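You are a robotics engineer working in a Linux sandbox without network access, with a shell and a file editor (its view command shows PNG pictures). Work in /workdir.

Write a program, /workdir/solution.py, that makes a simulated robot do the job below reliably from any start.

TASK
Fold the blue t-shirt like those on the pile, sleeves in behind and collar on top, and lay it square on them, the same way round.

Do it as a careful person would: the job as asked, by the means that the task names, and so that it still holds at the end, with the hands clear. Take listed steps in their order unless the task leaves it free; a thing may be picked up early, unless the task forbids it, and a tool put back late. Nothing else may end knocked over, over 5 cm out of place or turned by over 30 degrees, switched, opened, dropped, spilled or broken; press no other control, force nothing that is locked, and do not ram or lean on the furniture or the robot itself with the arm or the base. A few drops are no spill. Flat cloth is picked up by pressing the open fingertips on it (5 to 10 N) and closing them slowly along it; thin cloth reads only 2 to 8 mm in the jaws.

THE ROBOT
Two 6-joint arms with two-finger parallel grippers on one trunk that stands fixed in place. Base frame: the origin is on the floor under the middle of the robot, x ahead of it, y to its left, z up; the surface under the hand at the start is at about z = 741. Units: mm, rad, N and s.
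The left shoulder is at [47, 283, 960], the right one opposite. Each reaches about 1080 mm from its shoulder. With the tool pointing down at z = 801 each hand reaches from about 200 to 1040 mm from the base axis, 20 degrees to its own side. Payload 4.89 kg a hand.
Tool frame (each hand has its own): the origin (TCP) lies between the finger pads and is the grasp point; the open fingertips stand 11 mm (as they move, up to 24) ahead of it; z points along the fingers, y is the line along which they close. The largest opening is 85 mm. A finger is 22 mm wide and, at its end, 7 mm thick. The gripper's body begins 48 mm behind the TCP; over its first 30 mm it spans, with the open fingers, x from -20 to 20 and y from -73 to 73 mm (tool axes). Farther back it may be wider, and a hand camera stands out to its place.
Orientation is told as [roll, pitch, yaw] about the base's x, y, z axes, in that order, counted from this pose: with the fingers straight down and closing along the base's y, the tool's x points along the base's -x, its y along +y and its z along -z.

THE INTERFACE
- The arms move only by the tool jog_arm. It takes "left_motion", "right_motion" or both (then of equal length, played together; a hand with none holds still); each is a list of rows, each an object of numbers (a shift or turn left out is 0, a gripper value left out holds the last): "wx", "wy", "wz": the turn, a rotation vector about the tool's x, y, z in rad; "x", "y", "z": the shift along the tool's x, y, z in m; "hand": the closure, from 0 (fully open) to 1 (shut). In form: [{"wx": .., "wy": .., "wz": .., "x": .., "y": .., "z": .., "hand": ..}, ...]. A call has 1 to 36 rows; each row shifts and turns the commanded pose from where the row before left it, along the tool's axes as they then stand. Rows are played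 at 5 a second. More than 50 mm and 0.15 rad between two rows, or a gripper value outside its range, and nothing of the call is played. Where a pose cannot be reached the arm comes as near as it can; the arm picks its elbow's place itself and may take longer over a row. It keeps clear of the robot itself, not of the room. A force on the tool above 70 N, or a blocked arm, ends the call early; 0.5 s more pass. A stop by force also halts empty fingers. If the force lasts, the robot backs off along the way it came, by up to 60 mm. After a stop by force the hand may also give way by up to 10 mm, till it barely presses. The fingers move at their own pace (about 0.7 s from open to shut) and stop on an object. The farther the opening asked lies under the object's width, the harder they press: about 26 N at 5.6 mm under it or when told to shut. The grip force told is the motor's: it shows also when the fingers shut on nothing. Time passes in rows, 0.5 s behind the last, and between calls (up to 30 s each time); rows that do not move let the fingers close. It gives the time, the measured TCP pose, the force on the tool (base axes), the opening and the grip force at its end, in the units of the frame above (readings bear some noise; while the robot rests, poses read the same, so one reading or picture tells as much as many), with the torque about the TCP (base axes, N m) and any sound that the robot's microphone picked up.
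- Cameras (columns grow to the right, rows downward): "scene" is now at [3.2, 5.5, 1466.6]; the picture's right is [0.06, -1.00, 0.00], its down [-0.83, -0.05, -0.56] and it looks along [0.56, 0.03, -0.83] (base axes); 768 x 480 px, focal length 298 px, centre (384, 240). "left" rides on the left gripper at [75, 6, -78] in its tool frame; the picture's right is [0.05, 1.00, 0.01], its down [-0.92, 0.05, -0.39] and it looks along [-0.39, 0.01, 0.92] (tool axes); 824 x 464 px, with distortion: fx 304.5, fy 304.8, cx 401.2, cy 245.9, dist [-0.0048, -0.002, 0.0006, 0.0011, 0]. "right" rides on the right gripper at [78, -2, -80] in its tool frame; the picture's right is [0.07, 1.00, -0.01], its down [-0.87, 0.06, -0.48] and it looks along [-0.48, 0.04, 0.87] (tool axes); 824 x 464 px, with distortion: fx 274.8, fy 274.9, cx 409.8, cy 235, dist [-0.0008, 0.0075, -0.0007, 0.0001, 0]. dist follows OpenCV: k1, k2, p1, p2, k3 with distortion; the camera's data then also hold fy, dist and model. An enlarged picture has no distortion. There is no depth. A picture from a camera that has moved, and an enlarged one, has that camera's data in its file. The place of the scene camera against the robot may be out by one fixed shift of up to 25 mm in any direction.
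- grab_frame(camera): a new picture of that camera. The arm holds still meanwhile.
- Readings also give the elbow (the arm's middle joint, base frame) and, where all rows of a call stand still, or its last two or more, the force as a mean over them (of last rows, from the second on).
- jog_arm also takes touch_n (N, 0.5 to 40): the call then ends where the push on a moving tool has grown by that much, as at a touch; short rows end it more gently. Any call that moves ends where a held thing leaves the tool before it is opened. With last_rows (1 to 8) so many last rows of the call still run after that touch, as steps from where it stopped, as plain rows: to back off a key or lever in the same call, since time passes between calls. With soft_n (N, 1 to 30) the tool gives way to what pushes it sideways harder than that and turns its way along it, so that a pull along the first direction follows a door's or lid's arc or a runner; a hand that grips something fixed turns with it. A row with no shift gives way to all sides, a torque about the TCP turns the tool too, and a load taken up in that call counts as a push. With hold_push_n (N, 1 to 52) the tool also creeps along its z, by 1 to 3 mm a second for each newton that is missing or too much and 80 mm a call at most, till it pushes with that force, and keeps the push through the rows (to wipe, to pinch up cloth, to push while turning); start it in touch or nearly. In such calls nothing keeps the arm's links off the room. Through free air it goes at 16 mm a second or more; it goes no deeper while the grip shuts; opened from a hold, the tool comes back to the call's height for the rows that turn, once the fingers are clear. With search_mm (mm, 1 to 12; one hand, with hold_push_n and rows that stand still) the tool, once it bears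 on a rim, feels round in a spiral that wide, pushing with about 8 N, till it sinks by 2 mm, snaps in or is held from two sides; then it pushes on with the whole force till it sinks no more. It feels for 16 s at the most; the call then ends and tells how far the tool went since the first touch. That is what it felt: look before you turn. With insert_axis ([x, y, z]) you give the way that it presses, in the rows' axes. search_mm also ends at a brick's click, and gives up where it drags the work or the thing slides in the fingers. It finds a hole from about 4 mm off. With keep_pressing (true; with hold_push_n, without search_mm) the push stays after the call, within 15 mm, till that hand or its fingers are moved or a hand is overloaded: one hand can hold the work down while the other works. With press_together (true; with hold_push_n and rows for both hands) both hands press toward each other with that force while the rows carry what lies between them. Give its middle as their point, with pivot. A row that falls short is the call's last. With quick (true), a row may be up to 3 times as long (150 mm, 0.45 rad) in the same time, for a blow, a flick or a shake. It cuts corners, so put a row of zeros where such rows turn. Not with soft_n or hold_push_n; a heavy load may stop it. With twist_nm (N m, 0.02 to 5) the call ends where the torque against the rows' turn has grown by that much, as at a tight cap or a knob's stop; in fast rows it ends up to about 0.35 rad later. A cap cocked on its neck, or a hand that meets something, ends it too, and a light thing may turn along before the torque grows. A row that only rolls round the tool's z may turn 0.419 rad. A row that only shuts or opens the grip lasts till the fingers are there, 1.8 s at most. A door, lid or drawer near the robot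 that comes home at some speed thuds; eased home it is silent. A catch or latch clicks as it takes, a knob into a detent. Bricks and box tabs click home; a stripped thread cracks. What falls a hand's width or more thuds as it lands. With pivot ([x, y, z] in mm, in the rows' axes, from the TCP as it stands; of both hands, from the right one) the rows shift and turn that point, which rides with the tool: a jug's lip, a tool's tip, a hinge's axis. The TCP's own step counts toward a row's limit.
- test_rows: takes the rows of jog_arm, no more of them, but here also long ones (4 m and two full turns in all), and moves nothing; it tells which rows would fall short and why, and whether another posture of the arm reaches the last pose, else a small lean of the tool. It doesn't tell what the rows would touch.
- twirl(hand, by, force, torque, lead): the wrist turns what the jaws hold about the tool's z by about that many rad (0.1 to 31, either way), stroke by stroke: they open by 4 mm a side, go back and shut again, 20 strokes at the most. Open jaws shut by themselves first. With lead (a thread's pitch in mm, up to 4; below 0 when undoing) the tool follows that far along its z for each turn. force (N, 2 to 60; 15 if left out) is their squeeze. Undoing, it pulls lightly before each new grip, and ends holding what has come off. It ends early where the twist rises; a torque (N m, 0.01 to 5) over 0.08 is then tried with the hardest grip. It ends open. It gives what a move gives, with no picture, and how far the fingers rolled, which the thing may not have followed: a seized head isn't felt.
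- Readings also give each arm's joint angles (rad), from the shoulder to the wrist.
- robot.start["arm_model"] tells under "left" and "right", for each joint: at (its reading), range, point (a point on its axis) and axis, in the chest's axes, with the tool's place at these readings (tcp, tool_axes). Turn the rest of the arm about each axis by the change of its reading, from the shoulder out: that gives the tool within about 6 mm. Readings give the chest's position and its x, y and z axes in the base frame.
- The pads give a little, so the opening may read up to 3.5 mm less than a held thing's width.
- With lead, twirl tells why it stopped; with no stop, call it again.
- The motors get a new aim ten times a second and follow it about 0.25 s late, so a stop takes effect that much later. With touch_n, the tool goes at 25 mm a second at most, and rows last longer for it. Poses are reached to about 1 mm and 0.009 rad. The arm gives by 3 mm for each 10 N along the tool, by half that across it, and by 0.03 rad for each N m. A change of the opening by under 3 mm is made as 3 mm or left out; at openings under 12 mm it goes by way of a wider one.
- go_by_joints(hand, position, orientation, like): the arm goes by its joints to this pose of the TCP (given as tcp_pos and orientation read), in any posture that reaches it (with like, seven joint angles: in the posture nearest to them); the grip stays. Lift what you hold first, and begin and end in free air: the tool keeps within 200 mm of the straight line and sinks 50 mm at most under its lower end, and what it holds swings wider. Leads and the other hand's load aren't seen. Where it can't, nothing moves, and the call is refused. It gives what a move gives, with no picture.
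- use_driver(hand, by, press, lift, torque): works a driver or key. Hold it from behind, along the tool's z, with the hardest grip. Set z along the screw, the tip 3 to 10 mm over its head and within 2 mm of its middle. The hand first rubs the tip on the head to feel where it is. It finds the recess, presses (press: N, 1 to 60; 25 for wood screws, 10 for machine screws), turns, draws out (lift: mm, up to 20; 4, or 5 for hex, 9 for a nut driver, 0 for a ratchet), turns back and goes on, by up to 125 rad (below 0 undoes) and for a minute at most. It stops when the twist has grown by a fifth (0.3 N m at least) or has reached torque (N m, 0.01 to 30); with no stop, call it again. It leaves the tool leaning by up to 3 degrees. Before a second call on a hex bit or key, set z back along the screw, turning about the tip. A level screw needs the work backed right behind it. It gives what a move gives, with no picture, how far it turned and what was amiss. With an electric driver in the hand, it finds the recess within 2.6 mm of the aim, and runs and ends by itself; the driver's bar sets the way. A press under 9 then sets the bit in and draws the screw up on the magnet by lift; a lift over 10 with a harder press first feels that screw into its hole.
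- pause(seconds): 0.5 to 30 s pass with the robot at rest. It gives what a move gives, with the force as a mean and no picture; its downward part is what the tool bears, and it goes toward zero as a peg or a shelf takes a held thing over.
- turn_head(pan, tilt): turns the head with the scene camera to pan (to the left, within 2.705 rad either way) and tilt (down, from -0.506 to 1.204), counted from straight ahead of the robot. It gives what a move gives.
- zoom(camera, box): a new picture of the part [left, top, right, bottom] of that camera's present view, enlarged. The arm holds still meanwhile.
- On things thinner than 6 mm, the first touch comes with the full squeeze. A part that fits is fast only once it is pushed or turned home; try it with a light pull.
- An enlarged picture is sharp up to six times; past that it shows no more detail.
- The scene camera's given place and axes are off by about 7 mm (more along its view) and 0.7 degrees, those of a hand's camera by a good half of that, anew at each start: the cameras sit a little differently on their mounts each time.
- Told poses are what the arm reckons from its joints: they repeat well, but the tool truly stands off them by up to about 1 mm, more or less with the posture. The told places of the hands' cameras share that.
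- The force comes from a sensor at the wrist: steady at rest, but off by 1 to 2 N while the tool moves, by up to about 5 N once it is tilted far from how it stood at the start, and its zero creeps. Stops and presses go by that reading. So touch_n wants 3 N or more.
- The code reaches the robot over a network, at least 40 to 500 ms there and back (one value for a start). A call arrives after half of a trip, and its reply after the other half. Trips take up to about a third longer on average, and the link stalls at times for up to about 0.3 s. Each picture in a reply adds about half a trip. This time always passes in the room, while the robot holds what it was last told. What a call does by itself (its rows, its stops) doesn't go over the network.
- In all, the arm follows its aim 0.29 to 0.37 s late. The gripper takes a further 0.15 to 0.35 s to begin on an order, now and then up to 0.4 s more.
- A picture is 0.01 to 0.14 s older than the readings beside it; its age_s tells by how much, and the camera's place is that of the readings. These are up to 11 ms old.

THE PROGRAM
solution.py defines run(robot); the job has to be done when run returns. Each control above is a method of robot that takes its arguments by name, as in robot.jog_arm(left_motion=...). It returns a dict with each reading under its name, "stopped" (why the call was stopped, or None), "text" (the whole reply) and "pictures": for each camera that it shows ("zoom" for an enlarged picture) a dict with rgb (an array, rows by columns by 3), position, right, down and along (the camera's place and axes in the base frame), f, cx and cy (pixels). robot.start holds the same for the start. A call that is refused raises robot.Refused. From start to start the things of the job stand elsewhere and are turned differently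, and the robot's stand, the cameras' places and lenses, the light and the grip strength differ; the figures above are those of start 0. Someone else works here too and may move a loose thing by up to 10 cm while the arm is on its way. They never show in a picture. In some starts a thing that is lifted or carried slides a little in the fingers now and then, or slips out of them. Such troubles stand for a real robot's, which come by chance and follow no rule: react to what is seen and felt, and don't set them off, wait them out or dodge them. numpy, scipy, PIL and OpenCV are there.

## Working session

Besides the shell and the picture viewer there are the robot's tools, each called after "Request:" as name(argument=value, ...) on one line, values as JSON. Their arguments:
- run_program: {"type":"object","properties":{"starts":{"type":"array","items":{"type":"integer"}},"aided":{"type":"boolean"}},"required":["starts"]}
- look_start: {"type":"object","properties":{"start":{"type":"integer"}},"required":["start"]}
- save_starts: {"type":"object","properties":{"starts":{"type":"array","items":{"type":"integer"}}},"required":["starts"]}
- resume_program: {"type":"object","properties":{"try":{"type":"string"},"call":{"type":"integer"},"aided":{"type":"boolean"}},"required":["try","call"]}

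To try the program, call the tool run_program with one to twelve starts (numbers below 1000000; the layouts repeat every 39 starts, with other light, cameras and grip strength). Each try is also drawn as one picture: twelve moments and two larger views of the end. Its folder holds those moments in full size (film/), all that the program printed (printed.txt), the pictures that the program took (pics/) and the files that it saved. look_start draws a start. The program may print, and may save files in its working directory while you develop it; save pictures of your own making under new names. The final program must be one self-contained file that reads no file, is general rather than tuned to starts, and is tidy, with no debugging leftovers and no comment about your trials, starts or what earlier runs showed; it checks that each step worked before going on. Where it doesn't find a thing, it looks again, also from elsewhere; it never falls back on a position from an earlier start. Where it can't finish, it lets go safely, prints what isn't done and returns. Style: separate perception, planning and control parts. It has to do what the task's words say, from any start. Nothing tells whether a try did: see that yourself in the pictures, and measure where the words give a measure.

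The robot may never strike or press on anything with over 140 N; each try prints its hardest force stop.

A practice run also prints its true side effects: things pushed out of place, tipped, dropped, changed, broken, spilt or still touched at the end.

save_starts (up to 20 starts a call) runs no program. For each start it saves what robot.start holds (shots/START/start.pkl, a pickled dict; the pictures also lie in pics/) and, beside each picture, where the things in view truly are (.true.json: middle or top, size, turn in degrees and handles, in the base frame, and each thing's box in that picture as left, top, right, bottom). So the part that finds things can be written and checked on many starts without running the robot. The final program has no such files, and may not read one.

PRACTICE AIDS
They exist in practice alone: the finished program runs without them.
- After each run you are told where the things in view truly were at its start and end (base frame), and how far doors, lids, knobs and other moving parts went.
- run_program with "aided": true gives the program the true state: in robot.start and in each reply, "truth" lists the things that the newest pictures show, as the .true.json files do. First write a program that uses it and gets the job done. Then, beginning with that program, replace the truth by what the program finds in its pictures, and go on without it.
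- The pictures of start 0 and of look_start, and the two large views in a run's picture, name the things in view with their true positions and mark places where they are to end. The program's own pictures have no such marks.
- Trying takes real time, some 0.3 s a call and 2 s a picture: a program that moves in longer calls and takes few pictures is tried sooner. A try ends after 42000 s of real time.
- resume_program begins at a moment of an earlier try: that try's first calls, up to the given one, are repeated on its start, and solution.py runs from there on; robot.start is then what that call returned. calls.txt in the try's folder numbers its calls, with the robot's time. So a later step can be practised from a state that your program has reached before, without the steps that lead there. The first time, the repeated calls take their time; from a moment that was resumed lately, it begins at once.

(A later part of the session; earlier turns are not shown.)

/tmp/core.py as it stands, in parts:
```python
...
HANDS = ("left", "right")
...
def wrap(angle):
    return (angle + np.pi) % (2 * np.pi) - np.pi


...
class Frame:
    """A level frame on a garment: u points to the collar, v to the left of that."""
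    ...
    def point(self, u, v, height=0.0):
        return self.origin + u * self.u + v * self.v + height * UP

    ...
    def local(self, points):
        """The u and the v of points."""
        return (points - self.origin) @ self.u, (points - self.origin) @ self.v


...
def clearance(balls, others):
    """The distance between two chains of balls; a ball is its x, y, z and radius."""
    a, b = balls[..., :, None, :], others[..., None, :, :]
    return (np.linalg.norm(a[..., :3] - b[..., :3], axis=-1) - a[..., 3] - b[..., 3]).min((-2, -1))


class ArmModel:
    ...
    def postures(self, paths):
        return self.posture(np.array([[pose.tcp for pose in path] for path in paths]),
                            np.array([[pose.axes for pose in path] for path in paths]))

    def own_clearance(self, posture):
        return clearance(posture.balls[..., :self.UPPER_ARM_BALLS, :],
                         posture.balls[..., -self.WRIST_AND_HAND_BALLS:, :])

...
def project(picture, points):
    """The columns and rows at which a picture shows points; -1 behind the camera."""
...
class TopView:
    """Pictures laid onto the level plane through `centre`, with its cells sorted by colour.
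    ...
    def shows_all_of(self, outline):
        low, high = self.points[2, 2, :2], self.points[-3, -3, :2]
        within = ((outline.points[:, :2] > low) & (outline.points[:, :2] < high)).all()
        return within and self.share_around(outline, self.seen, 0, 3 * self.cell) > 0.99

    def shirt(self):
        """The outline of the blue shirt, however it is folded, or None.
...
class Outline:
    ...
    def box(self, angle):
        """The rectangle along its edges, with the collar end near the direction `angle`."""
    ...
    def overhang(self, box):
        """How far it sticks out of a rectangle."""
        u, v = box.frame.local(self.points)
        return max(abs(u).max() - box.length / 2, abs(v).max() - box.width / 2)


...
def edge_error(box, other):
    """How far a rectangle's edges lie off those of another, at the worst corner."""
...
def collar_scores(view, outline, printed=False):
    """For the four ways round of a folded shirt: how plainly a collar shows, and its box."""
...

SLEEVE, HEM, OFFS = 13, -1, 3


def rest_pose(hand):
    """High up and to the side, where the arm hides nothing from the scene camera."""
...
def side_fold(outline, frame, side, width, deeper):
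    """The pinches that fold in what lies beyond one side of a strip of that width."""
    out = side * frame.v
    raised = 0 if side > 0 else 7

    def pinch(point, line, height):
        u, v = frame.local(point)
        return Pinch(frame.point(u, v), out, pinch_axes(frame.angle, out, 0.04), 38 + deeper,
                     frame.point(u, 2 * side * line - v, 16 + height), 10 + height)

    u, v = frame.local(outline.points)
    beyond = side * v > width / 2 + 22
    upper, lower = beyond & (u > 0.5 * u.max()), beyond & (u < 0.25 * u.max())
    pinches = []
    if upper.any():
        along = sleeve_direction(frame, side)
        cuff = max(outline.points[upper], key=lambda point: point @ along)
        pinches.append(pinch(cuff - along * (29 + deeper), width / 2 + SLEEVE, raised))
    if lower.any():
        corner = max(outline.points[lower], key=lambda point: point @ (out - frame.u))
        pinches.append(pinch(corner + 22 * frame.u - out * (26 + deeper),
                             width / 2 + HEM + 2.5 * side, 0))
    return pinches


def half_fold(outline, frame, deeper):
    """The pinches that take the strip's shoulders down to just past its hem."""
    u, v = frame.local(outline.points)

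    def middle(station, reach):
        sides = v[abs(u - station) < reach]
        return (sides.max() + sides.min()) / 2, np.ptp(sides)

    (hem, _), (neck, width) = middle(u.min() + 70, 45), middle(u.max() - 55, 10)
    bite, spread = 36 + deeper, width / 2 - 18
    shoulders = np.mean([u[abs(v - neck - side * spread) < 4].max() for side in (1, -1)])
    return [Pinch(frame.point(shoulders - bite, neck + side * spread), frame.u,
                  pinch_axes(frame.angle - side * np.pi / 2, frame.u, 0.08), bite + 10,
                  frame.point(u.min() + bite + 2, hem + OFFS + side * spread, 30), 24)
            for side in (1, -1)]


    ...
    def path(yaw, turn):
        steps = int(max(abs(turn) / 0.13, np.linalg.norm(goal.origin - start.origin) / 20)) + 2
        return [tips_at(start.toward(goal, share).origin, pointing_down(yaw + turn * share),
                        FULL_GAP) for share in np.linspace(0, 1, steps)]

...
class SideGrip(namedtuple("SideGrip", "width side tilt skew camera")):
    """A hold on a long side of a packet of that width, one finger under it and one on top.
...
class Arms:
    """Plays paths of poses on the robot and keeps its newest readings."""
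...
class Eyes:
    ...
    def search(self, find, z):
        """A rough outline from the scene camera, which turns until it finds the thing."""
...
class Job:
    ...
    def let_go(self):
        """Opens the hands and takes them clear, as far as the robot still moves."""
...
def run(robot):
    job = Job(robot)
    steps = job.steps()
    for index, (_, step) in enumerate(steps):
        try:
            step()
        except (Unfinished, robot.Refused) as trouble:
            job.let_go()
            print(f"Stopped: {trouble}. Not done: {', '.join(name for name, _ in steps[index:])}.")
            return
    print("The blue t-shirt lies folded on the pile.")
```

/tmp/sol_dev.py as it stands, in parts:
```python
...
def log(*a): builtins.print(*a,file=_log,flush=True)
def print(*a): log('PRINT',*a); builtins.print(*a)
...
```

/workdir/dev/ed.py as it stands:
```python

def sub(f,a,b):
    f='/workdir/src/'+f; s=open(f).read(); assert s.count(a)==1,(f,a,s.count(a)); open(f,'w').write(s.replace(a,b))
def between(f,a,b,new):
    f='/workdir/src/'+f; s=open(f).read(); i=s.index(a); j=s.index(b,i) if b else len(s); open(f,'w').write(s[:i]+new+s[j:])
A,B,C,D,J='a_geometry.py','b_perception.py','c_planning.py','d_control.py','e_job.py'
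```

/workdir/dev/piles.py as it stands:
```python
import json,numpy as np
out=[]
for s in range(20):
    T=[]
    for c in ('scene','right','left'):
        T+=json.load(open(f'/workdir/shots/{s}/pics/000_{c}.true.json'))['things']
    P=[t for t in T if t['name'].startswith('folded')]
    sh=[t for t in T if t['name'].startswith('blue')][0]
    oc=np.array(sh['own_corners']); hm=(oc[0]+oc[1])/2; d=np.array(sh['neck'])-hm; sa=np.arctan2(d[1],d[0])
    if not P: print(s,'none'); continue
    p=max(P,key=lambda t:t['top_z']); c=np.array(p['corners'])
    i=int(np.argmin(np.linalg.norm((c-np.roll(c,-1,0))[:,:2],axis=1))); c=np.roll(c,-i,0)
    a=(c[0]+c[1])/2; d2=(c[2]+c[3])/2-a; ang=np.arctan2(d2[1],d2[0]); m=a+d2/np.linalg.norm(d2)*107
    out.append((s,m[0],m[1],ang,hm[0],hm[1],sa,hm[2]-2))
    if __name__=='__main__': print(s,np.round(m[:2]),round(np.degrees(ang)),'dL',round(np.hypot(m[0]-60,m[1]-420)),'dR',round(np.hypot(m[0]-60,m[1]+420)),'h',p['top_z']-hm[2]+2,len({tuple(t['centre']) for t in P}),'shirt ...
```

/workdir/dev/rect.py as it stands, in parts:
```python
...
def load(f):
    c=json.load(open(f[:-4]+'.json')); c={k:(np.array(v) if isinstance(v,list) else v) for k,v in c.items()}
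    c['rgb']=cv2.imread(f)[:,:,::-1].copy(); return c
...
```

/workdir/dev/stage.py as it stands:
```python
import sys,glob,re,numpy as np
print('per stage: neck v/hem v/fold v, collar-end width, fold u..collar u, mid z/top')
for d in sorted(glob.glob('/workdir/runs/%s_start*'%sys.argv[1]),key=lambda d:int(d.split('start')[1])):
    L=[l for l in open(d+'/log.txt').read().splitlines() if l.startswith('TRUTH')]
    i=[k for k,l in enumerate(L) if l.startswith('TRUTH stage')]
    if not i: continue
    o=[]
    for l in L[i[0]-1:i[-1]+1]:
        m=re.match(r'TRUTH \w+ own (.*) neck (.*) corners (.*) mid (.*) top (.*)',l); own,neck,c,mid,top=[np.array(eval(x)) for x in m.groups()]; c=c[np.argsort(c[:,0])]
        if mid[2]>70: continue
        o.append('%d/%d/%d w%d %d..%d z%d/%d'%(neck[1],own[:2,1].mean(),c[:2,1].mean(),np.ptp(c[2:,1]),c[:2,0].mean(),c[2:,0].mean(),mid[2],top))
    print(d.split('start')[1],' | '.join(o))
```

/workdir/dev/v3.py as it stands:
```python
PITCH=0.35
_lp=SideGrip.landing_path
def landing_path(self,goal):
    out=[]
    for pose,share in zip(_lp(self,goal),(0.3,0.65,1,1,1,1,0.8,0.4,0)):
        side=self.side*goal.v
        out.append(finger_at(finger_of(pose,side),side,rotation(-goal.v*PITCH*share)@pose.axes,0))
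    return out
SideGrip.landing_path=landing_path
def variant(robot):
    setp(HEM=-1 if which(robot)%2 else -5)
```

View /tmp/m.png

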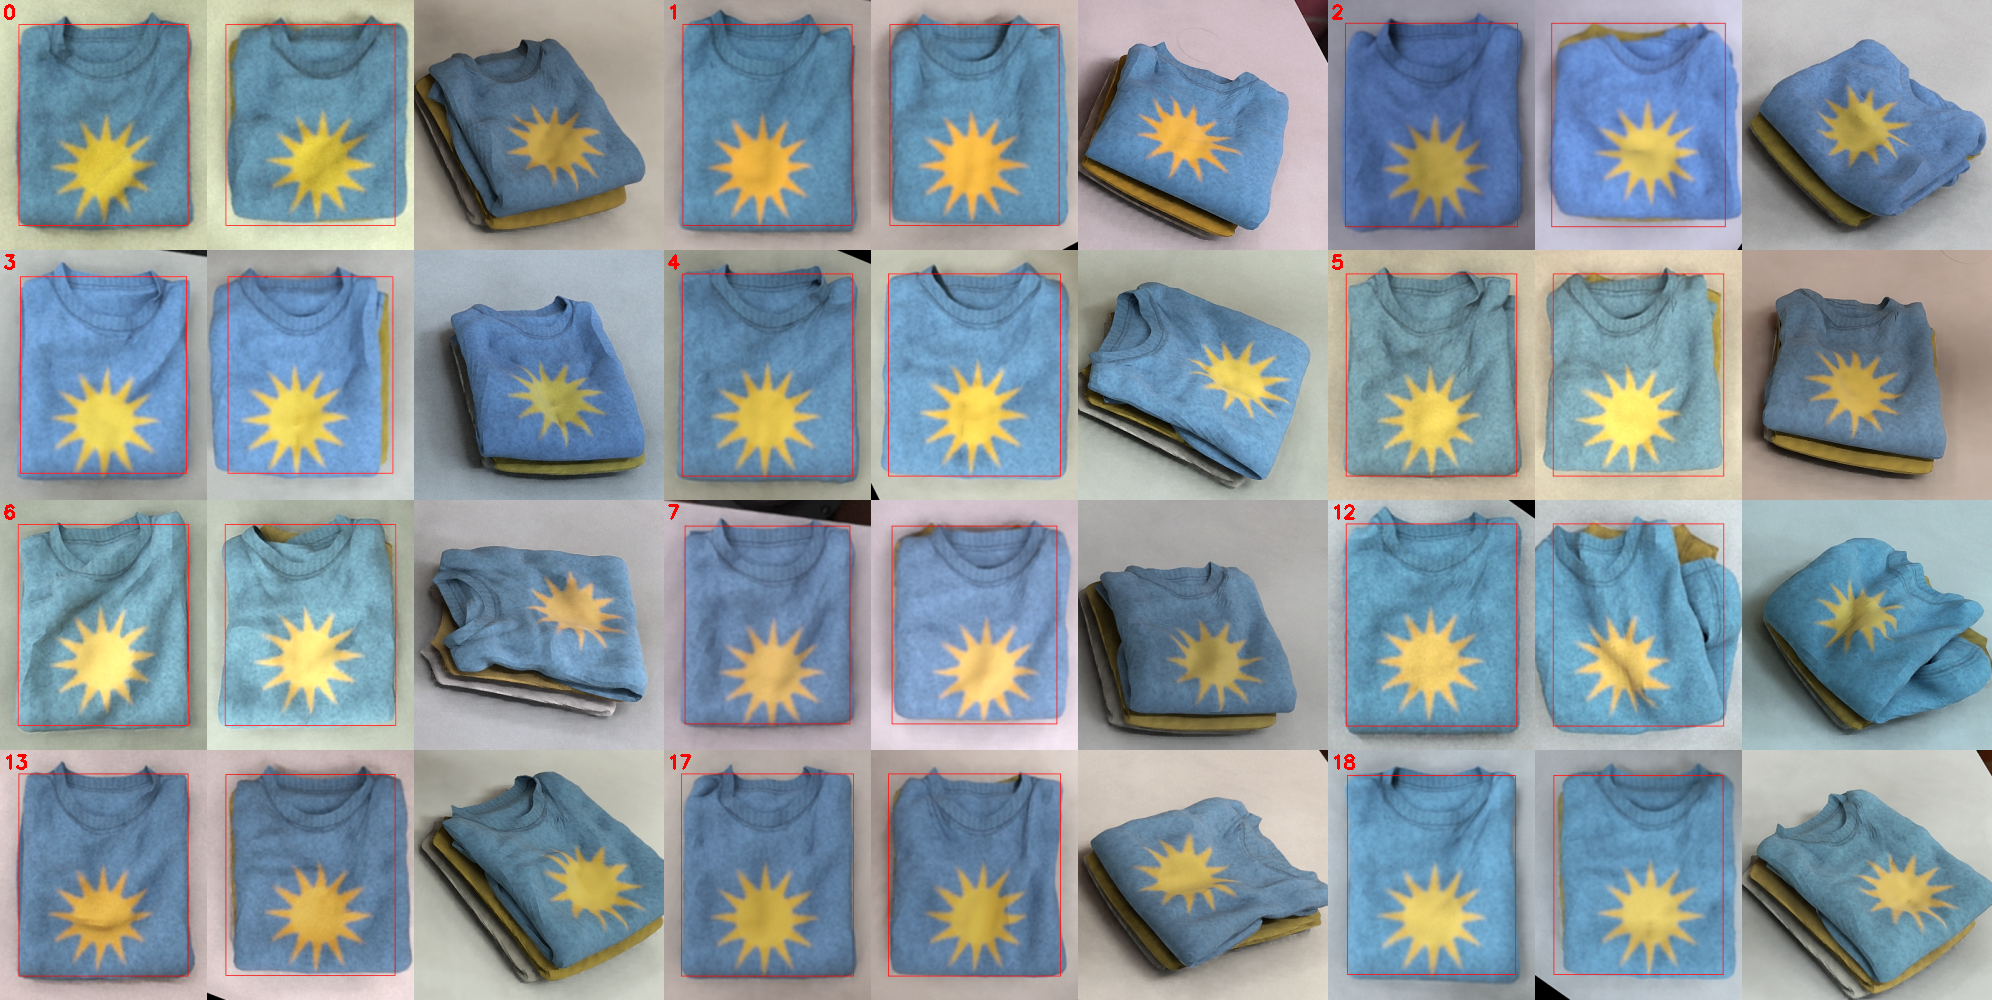

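```bash
cd /workdir; python3 dev/stage.py 027 | grep -E '^(0|3|13|18|7) ' | cut -c1-260; for s in 12 13; do grep -E '^J' runs/027_start$s/log.txt | grep -v 'None$' | cut -c1-260; grep -E '^SHORT' runs/027_start$s/log.txt | sed -E 's/time: .*head pan, tilt: [^]]*\]//' | cut -c1-330 | sed -n 2,3p; done; echo; sed -n 55,76p runs/027_start2/log.txt | grep -E '^J' | cut -c1-200; grep -h '^FOUND' runs/027_start{0,3,13,18,7}/log.txt runs/026_start{0,3,13,18,7}/log.txt
```

```text
0 -2/0/-3 w164 -96..100 z12/35 | -2/0/-3 w164 -96..100 z12/35 | -7/-3/-2 w169 -93..96 z11/37 | -6/-2/-8 w175 -89..92 z12/41 | -13/-5/-9 w175 -91..99 z12/36 | -13/-5/-9 w175 -91..99 z12/36 | -13/-5/-9 w175 -92..100 z11/33 | -330/-323/-338 w174 -278..-85 z53/75
3 -6/-1/1 w167 -100..102 z13/38 | -6/-1/1 w167 -100..102 z13/38 | 6/8/6 w165 -94..99 z13/44 | 7/6/9 w166 -94..98 z12/50 | 14/8/12 w167 -98..98 z11/41 | 14/8/12 w167 -98..98 z11/41 | 13/8/12 w168 -98..100 z10/34 | -344/-349/-345 w168 -202..-3 z53/77
7 4/6/6 w163 -98..105 z11/31 | 4/6/6 w163 -98..105 z11/31 | -2/3/4 w169 -93..95 z11/37 | -2/6/1 w170 -89..92 z11/42 | -8/1/0 w174 -91..94 z11/38 | -8/1/0 w174 -91..94 z11/38 | -9/1/1 w172 -91..96 z10/32 | -337/-327/-354 w170 -196..-9 z54/76
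13 -5/-2/-1 w161 -102..98 z12/41 | -5/-2/-1 w161 -102..98 z12/41 | -10/-7/-4 w169 -98..93 z12/40 | -9/-6/-11 w171 -94..93 z14/46 | -9/-6/-11 w170 -97..96 z15/39 | -9/-6/-11 w170 -97..96 z15/39 | -8/-6/-11 w169 -97..97 z15/37 | -110/-105/-90 w169 -452..-259 z53
18 -9/1/2 w169 -100..100 z12/37 | -9/1/2 w169 -100..100 z12/37 | -12/-4/0 w169 -96..98 z11/39 | -13/-1/-3 w166 -94..101 z13/46 | -17/-3/-6 w167 -98..101 z13/39 | -17/-3/-6 w167 -98..101 z13/39 | -17/-4/-6 w167 -98..102 z13/34 | -341/-326/-313 w166 -321..-122 z
J140 send<play<play<play2 t=275.0 rt=2203 | l [600, -394, 826] F[3, 0, 2] gap 6.9 | r [434, -399, 921] F[1, 0, -3] gap 0.0 stopped in row 2 (right hand): the held thing left the tool; the commanded pose is now the measured one
SHORT left 34.5 0.18 time: 213.4 left_tcp_pos: [589.7, -399.8, 832.1] left_orientation: [-0.846, -0.621, -0.719] left_contact_force: [-39.0, 7.9, 31.7] left_moment: [-0.09, 1.28, -1.05] left_finger_gap: 6.9 left_finger_fo
SHORT right 136.9 0.17 time: 213.4 left_tcp_pos: [589.7, -399.8, 832.1] left_orientation: [-0.846, -0.621, -0.719] left_contact_force: [-39.0, 7.9, 31.7] left_moment: [-0.09, 1.28, -1.05] left_finger_gap: 6.9 left_finger_fo
J87 send<play<play<play2 t=142.2 rt=1229 | l [314, -404, 925] F[0, -3, -2] gap 5.1 | r [369, -530, 921] F[0, 1, 1] gap 8.4 stopped in row 1 (left hand): the arm was blocked (arm near the other arm); the commanded pose is now the measured one
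SHORT right 147.6 0.16 time: 142.2 left_tcp_pos: [314.3, -404.2, 924.6] left_orientation: [0.8, -0.12, -2.984] left_contact_force: [-0.1, -2.6, -2.4] left_moment: [-0.19, -0.08, 0.17] left_finger_gap: 5.1 left_finger_force:

J72 send<play<play<play2 t=108.5 rt=728 | l [784, 12, 881] F[1, 1, -4] gap 58.1 | r [598, -100, 880] F[0, -2, -2] gap 58.1 None
J80 send<play<play<play2 t=114.6 rt=888 | l [754, -5, 777] F[-1, 0, 5] gap 7.0 | r [628, -81, 775] F[1, -2, 5] gap 7.4 None
J82 send<play<play<play2 t=119.9 rt=1117 | l [575, -272, 942] F[0, 1, -3] gap 6.6 | r [457, -357, 944] F[1, -1, -2] gap 7.0 None
J84 send<play<play<play2 t=121.4 rt=1172 | l [581, -283, 906] F[-1, 1, -3] gap 6.6 | r [456, -358, 927] F[2, -1, -3] gap 7.0 None
J85 send<play<play<play2 t=122.3 rt=1226 | l [590, -298, 892] F[-4, 0, -3] gap 6.6 | r [457, -358, 927] F[4, -1, -4] gap 7.0 None
J86 send<play<play<play2 t=123.3 rt=1306 | l [594, -304, 885] F[-4, 0, -2] gap 6.6 | r [458, -359, 926] F[6, 0, -5] gap 7.0 None
J87 send<play<play<play2 t=124.2 rt=1363 | l [599, -313, 874] F[-8, -1, 1] gap 6.6 | r [458, -358, 925] F[9, 0, -7] gap 6.6 None
J88 send<play<play<play2 t=125.8 rt=1407 | l [608, -318, 864] F[-2, 1, -3] gap 6.6 | r [457, -359, 926] F[3, -2, -4] gap 2.7 None
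J89 send<play<play<play2 t=127.3 rt=1433 | l [628, -346, 822] F[-1, 0, -2] gap 6.2 | r [502, -435, 820] F[0, -2, -1] gap 2.7 None
J91 send<play<play<play2 t=130.1 rt=1456 | l [645, -337, 899] F[1, 0, -3] gap 70.6 | r [486, -445, 899] F[0, -3, -2] gap 69.8 None
J93 send<play<play<play2 t=132.5 rt=1458 | l [638, -339, 897] F[0, 2, -3] gap 0.0 | r [493, -442, 895] F[0, -2, -2] gap 0.0 None
J95 send<play<play<play2 t=135.0 rt=1472 | l [638, -340, 895] F[0, 1, -3] gap 0.0 | r [492, -443, 895] F[0, -2, -2] gap 0.0 None
J97 send<play<play<play2 t=139.2 rt=1476 | l [442, 352, 1127] F[1, 0, -1] gap 84.6 | r [441, -349, 1130] F[0, 0, 0] gap 85.0 None
J99 send<play<play<play2 t=141.2 rt=1477 | l [440, 351, 1131] F[0, 1, 0] gap 84.6 | r [615, -366, 1023] F[-1, 0, 0] gap 85.0 None
FOUND table 741.0 741.0 pile box(412 -383 z783 a13.7 L211 W178) cams [[-1.0, 0.0, 4.0], [1.0, 1.0, 3.0]]
FOUND table 739.7 740.0 pile box(535 -312 z783 a4.2 L206 W175) cams [[-1.0, -5.0, 8.0], [5.0, 0.0, -5.0]]
FOUND table 735.3 735.0 pile box(398 -439 z773 a25.6 L212 W178) cams [[-6.0, -4.0, -1.0], [-2.0, -4.0, 3.0]]
FOUND table 735.6 735.0 pile box(516 -336 z775 a34.9 L209 W177) cams [[5.0, -5.0, -0.0], [2.0, 1.0, 1.0]]
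FOUND table 738.3 738.0 pile box(514 -424 z782 a0.3 L207 W174) cams [[-3.0, -2.0, 4.0], [-0.0, 3.0, -1.0]]
FOUND table 740.9 741.0 pile box(412 -384 z784 a13.7 L211 W178) cams [[-0.0, -0.0, 4.0], [1.0, 1.0, 2.0]]
FOUND table 739.7 740.0 pile box(535 -312 z783 a4.1 L206 W175) cams [[-2.0, -5.0, 9.0], [5.0, -0.0, -5.0]]
FOUND table 735.2 735.0 pile box(398 -439 z774 a25.6 L211 W178) cams [[-7.0, -4.0, -1.0], [-1.0, -4.0, 3.0]]
FOUND table 735.5 735.0 pile box(517 -336 z774 a34.9 L210 W177) cams [[6.0, -4.0, -0.0], [1.0, 1.0, 2.0]]
FOUND table 738.2 738.0 pile box(514 -423 z783 a0.3 L207 W173) cams [[-3.0, -1.0, 3.0], [-0.0, 3.0, -1.0]]
```

```bash
cd /workdir; cat dev/plantest.py | head -40; grep -E '^SHORT right 136' runs/027_start12/log.txt | cut -c600-1500; grep -E '^FOUND' runs/027_start{2,12,13}/log.txt
```

```text
import sys,time,pickle; sys.path[:0]=['/tmp','/workdir/dev']
import core
from core import *
from piles import out
core.PAT=18
st=pickle.load(open('/workdir/shots/0/start.pkl','rb'))
class R: start=st
A=Arms(R); M=A.models
def room(p): l,r=(M[h].postures([[M[h].within_reach(q) for q in p[h]]]) for h in HANDS); return round(clearance(l.balls,r.balls).min())
def mv(a,b):
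    A.pose=lambda h:a[h]; n=max(A.rows_between(a[h],b[h]) for h in HANDS)+1
    return room(A.in_turn({h:M[h].way(a[h],b[h],n) for h in HANDS}))
half=np.array([(0,0),(0,166),(270,166),(275,205),(346,252),(405,166),(445,52),(434,0)]); poly=np.vstack([half,half[::-1]*[1,-1]])
poly=np.vstack([np.linspace(a,b,60) for a,b in zip(poly,poly[1:])])
rest={h:rest_pose(h) for h in HANDS}
for s,x,y,a,hx,hy,sa,z in out:
    t=time.time(); F=Frame([hx,hy,z],sa); P=Frame([x,y,z+38],a); pl=CarryPlanner(M,Box(P,212,180),178,z)
    g,K=pl.plan(Frame(F.point(110,0),sa+np.pi),[F.point(u,v) for u in (150,220,290) for v in (-140,-70,0,70,140)]); t=time.time()-t
    O=Outline(np.array([F.point(*p) for p in poly])); fo=[]
    for side in (1,-1):
        ps=share_out(side_fold(O,F,side,180,0),M); pa={h:folding_path(p,.8,10) for h,p in ps.items()}
        pa={h:pa[h]+brushing_path(pa[h][-1],-ps[h].out,z+10) for h in pa}
        fo.append('%s %d/%d'%(list(ps)[0][0],room(pa),max(M[h].postures([pa[h]]).span.max() for h in pa)))
    sm={h:q.patting_path(P) for h,q in g.items()}
    print(s,round(np.degrees(a)),*[np.round(q[1:],2).tolist() for q in g.values()],np.round(K.origin[:2]),round(np.degrees(K.angle)),'carry',room({h:q.carrying_path(K,P,14) for h,q in g.items()}),'land',room({h:q.landing_path(P) for h,q in g.items()}),'pat',room(sm),'to',mv(rest,{h:q.hover(K) for h,q in g.items()}),'back',mv({h:p[-1] for h,p in sm.items()},rest),'own',[round(min(M[h].own_clearance(M[h].postures([q.carrying_path(K,P,14)+q.landing_path(P)+q.leaving_path(P)+q.patting_path(P)])).min() for h,q in g.items()))],'t %.1f'%t)

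runs/027_start2/log.txt:FOUND table 750.1 750.0 pile box(552 -370 z787 a-56.6 L214 W181) cams [[0.0, 4.0, -6.0], [4.0, -2.0, 4.0]]
runs/027_start12/log.txt:FOUND table 731.5 731.0 pile box(529 -426 z768 a-66.1 L212 W180) cams [[-0.0, 6.0, -0.0], [2.0, -3.0, 3.0]]
runs/027_start13/log.txt:FOUND table 735.3 735.0 pile box(398 -439 z773 a25.6 L212 W178) cams [[-6.0, -4.0, -1.0], [-2.0, -4.0, 3.0]]
```

```bash
cd /workdir; sed -i 's/for v in (-140,-70,0,70,140)\]); t=/for v in (-140,-70,0,70,140)],0.25); t=/' dev/plantest.py; cat > /tmp/t.py <<'E'
import sys,pickle; sys.path[:0]=['/tmp','/workdir/dev']
from core import *
st=pickle.load(open('/workdir/shots/0/start.pkl','rb'))
class R: start=st
M=Arms(R).models
plain=SideGrip.landing_path
exec(open('/workdir/dev/v3.py').read())
import re,glob
for d in sorted(glob.glob('/workdir/runs/027_start*')):
    L=open(d+'/log.txt').read()
    x,y,z,a=map(float,re.search(r'pile box\((\S+) (\S+) z(\S+) a(\S+)',L).groups()); P=Frame([x,y,z],np.radians(a))
    g=eval(re.search(r'PLAN (\[\[.*\]\]).*True',L).group(1)); g={h:SideGrip(*q) for h,q in zip(HANDS,g)}
    o=[]
    for f in (plain,SideGrip.landing_path):
        p={h:M[h].postures([f(g[h],P)]) for h in HANDS}
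        o+=[np.round(clearance(p['left'].balls,p['right'].balls)[0]).astype(int).tolist(),'own',[round(M[h].own_clearance(p[h]).min()) for h in HANDS],'span',[(round(p[h].span.min()),round(p[h].span.max())) for h in HANDS],'roll',[round(abs(p[h].roll).max(),2) for h in HANDS],'\n   ']
    print(d[-7:],*o[:-1], L.count('send<'))
E
python3 /tmp/t.py; grep -E '^SHORT right 136' runs/027_start12/log.txt | rev | cut -c1-400 | rev
```

```text
_start0 [51, 52, 65, 83, 101, 120, 132, 140, 140] own [281, 169] span [(542, 554), (372, 393)] roll [np.float64(1.93), np.float64(2.03)] 
    [42, 32, 33, 50, 64, 78, 100, 129, 140] own [270, 137] span [(541, 554), (327, 393)] roll [np.float64(2.06), np.float64(2.03)] 43
_start1 [124, 127, 133, 133, 133, 133, 133, 141, 141] own [284, 137] span [(729, 806), (336, 371)] roll [np.float64(0.58), np.float64(0.82)] 
    [118, 119, 132, 133, 133, 133, 133, 141, 141] own [284, 115] span [(706, 806), (267, 371)] roll [np.float64(0.57), np.float64(1.05)] 43
start12 [120, 120, 120, 120, 120, 120, 120, 128, 128] own [283, 43] span [(704, 789), (169, 199)] roll [np.float64(0.16), np.float64(0.15)] 
    [120, 120, 120, 120, 120, 120, 120, 128, 128] own [283, -12] span [(680, 789), (113, 199)] roll [np.float64(0.14), np.float64(0.22)] 99
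start13 [39, 42, 56, 75, 93, 113, 127, 135, 135] own [295, 213] span [(602, 610), (424, 440)] roll [np.float64(1.8), np.float64(1.86)] 
    [29, 18, 18, 36, 50, 66, 91, 123, 135] own [295, 190] span [(600, 611), (393, 440)] roll [np.float64(1.93), np.float64(1.86)] 48
start17 [43, 48, 57, 68, 79, 90, 96, 104, 104] own [290, 278] span [(712, 804), (575, 592)] roll [np.float64(2.63), np.float64(1.96)] 
    [42, 57, 70, 79, 89, 96, 96, 104, 104] own [269, 278] span [(700, 804), (568, 590)] roll [np.float64(2.65), np.float64(1.96)] 43
start18 [121, 126, 127, 127, 127, 127, 127, 135, 135] own [272, 270] span [(553, 571), (512, 542)] roll [np.float64(1.68), np.float64(2.0)] 
    [104, 87, 78, 89, 102, 116, 127, 135, 135] own [272, 257] span [(554, 579), (471, 542)] roll [np.float64(1.84), np.float64(2.0)] 43
_start2 [136, 136, 136, 136, 136, 136, 136, 144, 144] own [281, 54] span [(696, 774), (183, 211)] roll [np.float64(0.21), np.float64(0.29)] 
    [136, 136, 136, 136, 136, 136, 136, 144, 144] own [281, 3] span [(660, 774), (129, 211)] roll [np.float64(0.21), np.float64(0.33)] 63
_start3 [128, 128, 128, 128, 128, 128, 128, 136, 136] own [289, 203] span [(543, 587), (396, 439)] roll [np.float64(0.94), np.float64(0.87)] 
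    [128, 128, 128, 128, 128, 128, 128, 136, 136] own [279, 178] span [(524, 587), (330, 439)] roll [np.float64(0.91), np.float64(1.1)] 43
_start4 [43, 50, 64, 81, 96, 105, 115, 120, 128] own [258, 275] span [(537, 596), (532, 541)] roll [np.float64(1.93), np.float64(1.73)] 
    [27, 10, 0, 15, 30, 46, 75, 108, 128] own [258, 270] span [(537, 617), (513, 541)] roll [np.float64(1.88), np.float64(1.73)] 44
_start5 [130, 130, 130, 130, 130, 130, 130, 138, 138] own [283, 114] span [(541, 605), (291, 331)] roll [np.float64(0.52), np.float64(0.62)] 
    [130, 130, 130, 130, 130, 130, 130, 138, 138] own [282, 86] span [(507, 605), (215, 331)] roll [np.float64(0.52), np.float64(0.79)] 43
_start6 [34, 41, 52, 66, 80, 95, 109, 118, 127] own [256, 278] span [(558, 633), (584, 602)] roll [np.float64(1.08), np.float64(1.57)] 
    [14, 0, -10, 6, 16, 29, 54, 90, 127] own [256, 278] span [(558, 658), (580, 601)] roll [np.float64(1.19), np.float64(1.57)] 45
_start7 [105, 108, 122, 128, 128, 128, 128, 136, 136] own [292, 211] span [(629, 672), (413, 451)] roll [np.float64(0.99), np.float64(1.03)] 
    [93, 87, 97, 117, 128, 128, 128, 136, 136] own [293, 193] span [(612, 672), (356, 451)] roll [np.float64(0.95), np.float64(1.31)] 50bash: rev: command not found
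bash: rev: command not found
```

```bash
cd /workdir; python3 - <<'E'
import sys; sys.path.insert(0,'/workdir/dev')
from ed import *
sub(C,'''SLEEVE, HEM, OFFS = 13, -1, 3


''','')
sub(C,'''    """The pinches that fold in what lies beyond one side of a strip of that width."""
    out = side * frame.v
    raised = 0 if side > 0 else 7
''','''    """The pinches that fold in what lies beyond one side of a strip of that width.

    The strip tapers, so that its hem ends hidden under the shoulders. Side -1 comes second, and
    its sleeve is raised over the first one.
    """
    out = side * frame.v
    shoulder_line, hem_line = width / 2 + 13, width / 2 - 3 + 2.5 * side
    raised = 0 if side > 0 else 7
''')
sub(C,'width / 2 + SLEEVE, raised','shoulder_line, raised')
sub(C,'''out * (26 + deeper),
                             width / 2 + HEM + 2.5 * side, 0))''','''out * (26 + deeper), hem_line, 0))''')
sub(C,'''    bite, spread = 36 + deeper, width / 2 - 18
''','''    bite, spread = 36 + deeper, width / 2 - 18
    drift = 3  # the upper half settles toward the side that is folded last
''')
sub(C,'hem + OFFS + side','hem + drift + side')
sub(J,'''        except (Unfinished, robot.Refused) as trouble:
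            job.let_go()''','''        except (Unfinished, ValueError, robot.Refused) as trouble:
            job.let_go()''')
E
cat src/[a-e]_*.py > solution.py; cp solution.py /tmp/core.py; python3 -m pyflakes solution.py; awk 'length>100' solution.py; wc -l solution.py; grep -n -i -E 'open\(|imwrite|pickle|truth|start [0-9]|debug|trial' solution.py; python3 - <<'E'
import ast,re
s=open('/workdir/solution.py').read(); t=ast.parse(s)
names=[n.name for n in ast.walk(t) if isinstance(n,(ast.FunctionDef,ast.ClassDef))]+[n.id for n in ast.walk(t) if isinstance(n,ast.Name) and isinstance(n.ctx,ast.Store)]
print([n for n in set(names) if len(re.findall(r'\b'+n+r'\b',s))<2])
E
python3 dev/plantest.py | cut -c1-170; cat dev/rect.py | head -30; tail -5 runs/027_start1/calls.txt | cut -c1-200; cat runs/027_start1/pics/000_right.json; ls runs/027_start1/film
```

```text
1230 solution.py
['run']
0 14 [1.0, 0.8, 0.0, 1.0] [-1.0, 0.8, 0.0, 1.0] [543. -35.] 14 carry 44 land 44 pat 142 to 205 back 154 own [164] t 0.7
1 -33 [1.0, 0.8, 0.3, -1.0] [-1.0, 0.8, 0.0, -1.0] [ 584. -197.] -33 carry 118 land 118 pat 161 to 203 back 178 own [119] t 0.7
2 -57 [1.0, 0.8, 0.3, -1.0] [-1.0, 0.8, -0.1, -1.0] [695. -29.] -57 carry 130 land 130 pat 161 to 203 back 174 own [53] t 0.7
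3 4 [1.0, 0.8, 0.0, -1.0] [-1.0, 0.8, 0.0, -1.0] [573.  37.] 4 carry 130 land 130 pat 162 to 205 back 190 own [205] t 0.8
4 59 [1.0, 0.8, -0.4, -1.0] [-1.0, 0.8, 0.0, 1.0] [506.   1.] 59 carry 46 land 46 pat 101 to 201 back 105 own [139] t 0.7
5 -13 [1.0, 0.8, 0.0, -1.0] [-1.0, 0.8, 0.0, -1.0] [663.  51.] -13 carry 130 land 130 pat 162 to 205 back 189 own [106] t 0.9
6 77 [1.0, 0.8, -0.5, 1.0] [-1.0, 0.65, 0.0, 1.0] [567.   5.] 77 carry 43 land 43 pat 109 to 196 back 138 own [163] t 2.9
7 0 [1.0, 0.8, 0.0, -1.0] [-1.0, 0.8, 0.0, -1.0] [679. -85.] 0 carry 106 land 106 pat 162 to 205 back 187 own [207] t 0.8
8 -51 [1.0, 0.8, 0.3, -1.0] [-1.0, 0.8, 0.0, 1.0] [ 638. -191.] -5 carry 100 land 100 pat 161 to 203 back 173 own [53] t 0.8
9 -5 [1.0, 0.8, 0.0, -1.0] [-1.0, 0.8, 0.0, -1.0] [590. -16.] -5 carry 106 land 106 pat 162 to 205 back 188 own [123] t 0.7
10 10 [1.0, 0.8, 0.0, 1.0] [-1.0, 0.8, 0.0, 1.0] [ 758. -242.] 10 carry 122 land 122 pat 162 to 205 back 182 own [277] t 0.7
11 -50 [1.0, 0.8, 0.0, 1.0] [-1.0, 0.8, -0.1, -1.0] [513.  61.] -50 carry 130 land 130 pat 162 to 204 back 176 own [51] t 0.7
12 -67 [1.0, 0.65, 0.6, -1.0] [-1.0, 0.8, -0.2, -1.0] [711. -73.] -67 carry 116 land 116 pat 147 to 199 back 158 own [38] t 3.0
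13 25 [1.0, 0.8, -0.5, 1.0] [-1.0, 0.8, 0.0, 1.0] [ 577. -128.] 25 carry 41 land 41 pat 135 to 199 back 142 own [212] t 0.7
14 -71 [-1.0, 0.8, 0.4, -1.0] [1.0, 0.65, 0.5, 1.0] [ 648. -100.] -140 carry 27 land 39 pat 61 to 192 back 62 own [233] t 5.2
15 -41 [1.0, 0.8, 0.0, -1.0] [-1.0, 0.8, -0.1, 1.0] [ 597. -184.] 5 carry 117 land 114 pat 155 to 204 back 162 own [34] t 0.8
16 67 [1.0, 0.65, -0.7, -1.0] [-1.0, 0.8, -0.3, -1.0] [468. -88.] 67 carry 35 land 35 pat 94 to 183 back 87 own [175] t 5.0
17 -69 [-1.0, 0.65, 0.7, 1.0] [1.0, 0.8, 0.4, 1.0] [ 581. -207.] -46 carry 39 land 39 pat 83 to 57 back 56 own [278] t 1.8
18 34 [1.0, 0.8, 0.0, 1.0] [-1.0, 0.8, 0.0, 1.0] [497.  48.] 34 carry 119 land 119 pat 162 to 205 back 180 own [113] t 0.7
19 0 [1.0, 0.8, 0.0, 1.0] [-1.0, 0.8, 0.0, 1.0] [ 584. -138.] 0 carry 130 land 130 pat 162 to 205 back 181 own [226] t 0.7
import json,cv2,numpy as np
def load(f):
    c=json.load(open(f[:-4]+'.json')); c={k:(np.array(v) if isinstance(v,list) else v) for k,v in c.items()}
    c['rgb']=cv2.imread(f)[:,:,::-1].copy(); return c
def proj(c,P):
    d=P-c['position']; z=d@c['along']; x=d@c['right']/z; y=d@c['down']/z
    if 'dist' in c:
        k1,k2,p1,p2,k3=c['dist']; r=x*x+y*y; f=1+k1*r+k2*r*r+k3*r**3
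        x,y=x*f+2*p1*x*y+p2*(r+2*x*x), y*f+p1*(r+2*y*y)+2*p2*x*y
    return c['cx']+c['f']*x, c['cy']+c.get('fy',c['f'])*y
def rect(c,o,ang,z,ur,vr,s=1.5,grid=50):
    u=np.array([np.cos(ang),np.sin(ang),0]); v=np.array([-u[1],u[0],0])
    U=np.arange(ur[1],ur[0],-1/s); V=np.arange(vr[1],vr[0],-1/s)
    P=np.array([o[0],o[1],z])+U[:,None,None]*u+V[None,:,None]*v
    x,y=proj(c,P)
    im=cv2.remap(c['rgb'],(x-.5).astype('f4'),(y-.5).astype('f4'),cv2.INTER_LINEAR)[:,:,::-1].copy()
    if grid:
        for a in range(-1000,1000,grid):
            for b in range(-1000,1000,grid):
                cv2.circle(im,(int((vr[1]-b)*s),int((ur[1]-a)*s)),1,(0,0,255) if a and b else (0,255,0),-1)
    return im
94 151.1 s jog_arm
95 151.2 s grab_frame
96 153.5 s jog_arm
97 153.8 s grab_frame
98 154.0 s zoom
{"position": [584.5, -419.8, 1147.9], "right": [0.0833, 0.9953, 0.0486], "down": [0.8603, -0.0964, 0.5005], "along": [0.5028, 0.0, -0.8644], "f": 354.2, "cx": 428.3, "cy": 244.0, "fy": 354.5, "dist": [-0.0094, -0.016, -0.0003, -0.0005, 0], "model": "radial", "age_s": 0.026}00_0s.png
01_14s.png
02_25s.png
03_44s.png
04_56s.png
05_69s.png
06_76s.png
07_97s.png
08_106s.png
09_121s.png
10_141s.png
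11_154s.png
python3.13: No module named pyflakes
```

```bash
cd /workdir; cp -r src src_028; cat > dev/fin.py <<'E'
# usage: fin.py RUN start:x,y,z ...   (true middle of the pile's top shirt)
import sys,glob; sys.path[:0]=['/tmp','/workdir/dev']
from core import *
from rect import load
tiles=[]
for a in sys.argv[2:]:
    s,c=a.split(':'); c=np.array(eval(c),float); d='/workdir/runs/%s_start%s'%(sys.argv[1],s)
    fs=sorted(f for f in glob.glob(d+'/pics/*.png') if 'scene' not in f and 'zoom' not in f); last=load(fs[-1]); none=np.zeros((0,4))
    for f in fs[-2::-1]:
        p=load(f)
        if np.linalg.norm(p['position']-last['position'])>70: continue
        v=TopView([(p,none)],c+[0,0,3],240); o=v.pile()
        if o and v.shows_all_of(o): break
    pile=collar_scores(v,o)[0][1]
    w=TopView([(last,none)],c+[0,0,25],240); q=w.shirt(); b=q.box(pile.frame.angle)
    print(s,'pile %dx%d shirt %dx%d off'%(pile.length,pile.width,b.length,b.width),np.round(pile.frame.local(b.frame.origin)),'turn %.1f edge %.0f own overhang %.0f beyond pile %.0f'%(np.degrees(wrap(b.frame.angle-pile.frame.angle)),edge_error(b,pile),q.overhang(b),q.overhang(pile)))
    t=[]
    for pic,h in ((p,0),(last,22)):
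        F=pile.frame; g=np.arange(132,-132,-1.); P=F.point(0,0,h)+g[:,None,None]*F.u+g[None,17:-17,None]*F.v
        im=cv2.remap(pic['rgb'],*np.float32(project(pic,P)),cv2.INTER_CUBIC)[:,:,::-1].copy(); im=np.uint8(np.clip(im*(200/np.percentile(im,90)),0,255))
        cv2.rectangle(im,(int(115-pile.width/2),int(132-pile.length/2)),(int(115+pile.width/2),int(132+pile.length/2)),(0,0,255),1); t.append(im)
    t=np.hstack(t); cv2.putText(t,s,(3,16),0,.55,(0,0,255),2); tiles.append(t)
while len(tiles)%4: tiles.append(tiles[0]*0)
cv2.imwrite('/tmp/m.png',np.vstack([np.hstack(tiles[i:i+4]) for i in range(0,len(tiles),4)]))
E
python3 dev/fin.py 027 1:501,-539,779 18:521,-335,765
```

```text
1 pile 212x178 shirt 212x184 off [ 2. -4.] turn 0.5 edge 8 own overhang 8 beyond pile 10
18 pile 208x176 shirt 214x177 off [  1. -10.] turn -0.1 edge 11 own overhang 7 beyond pile 13
```

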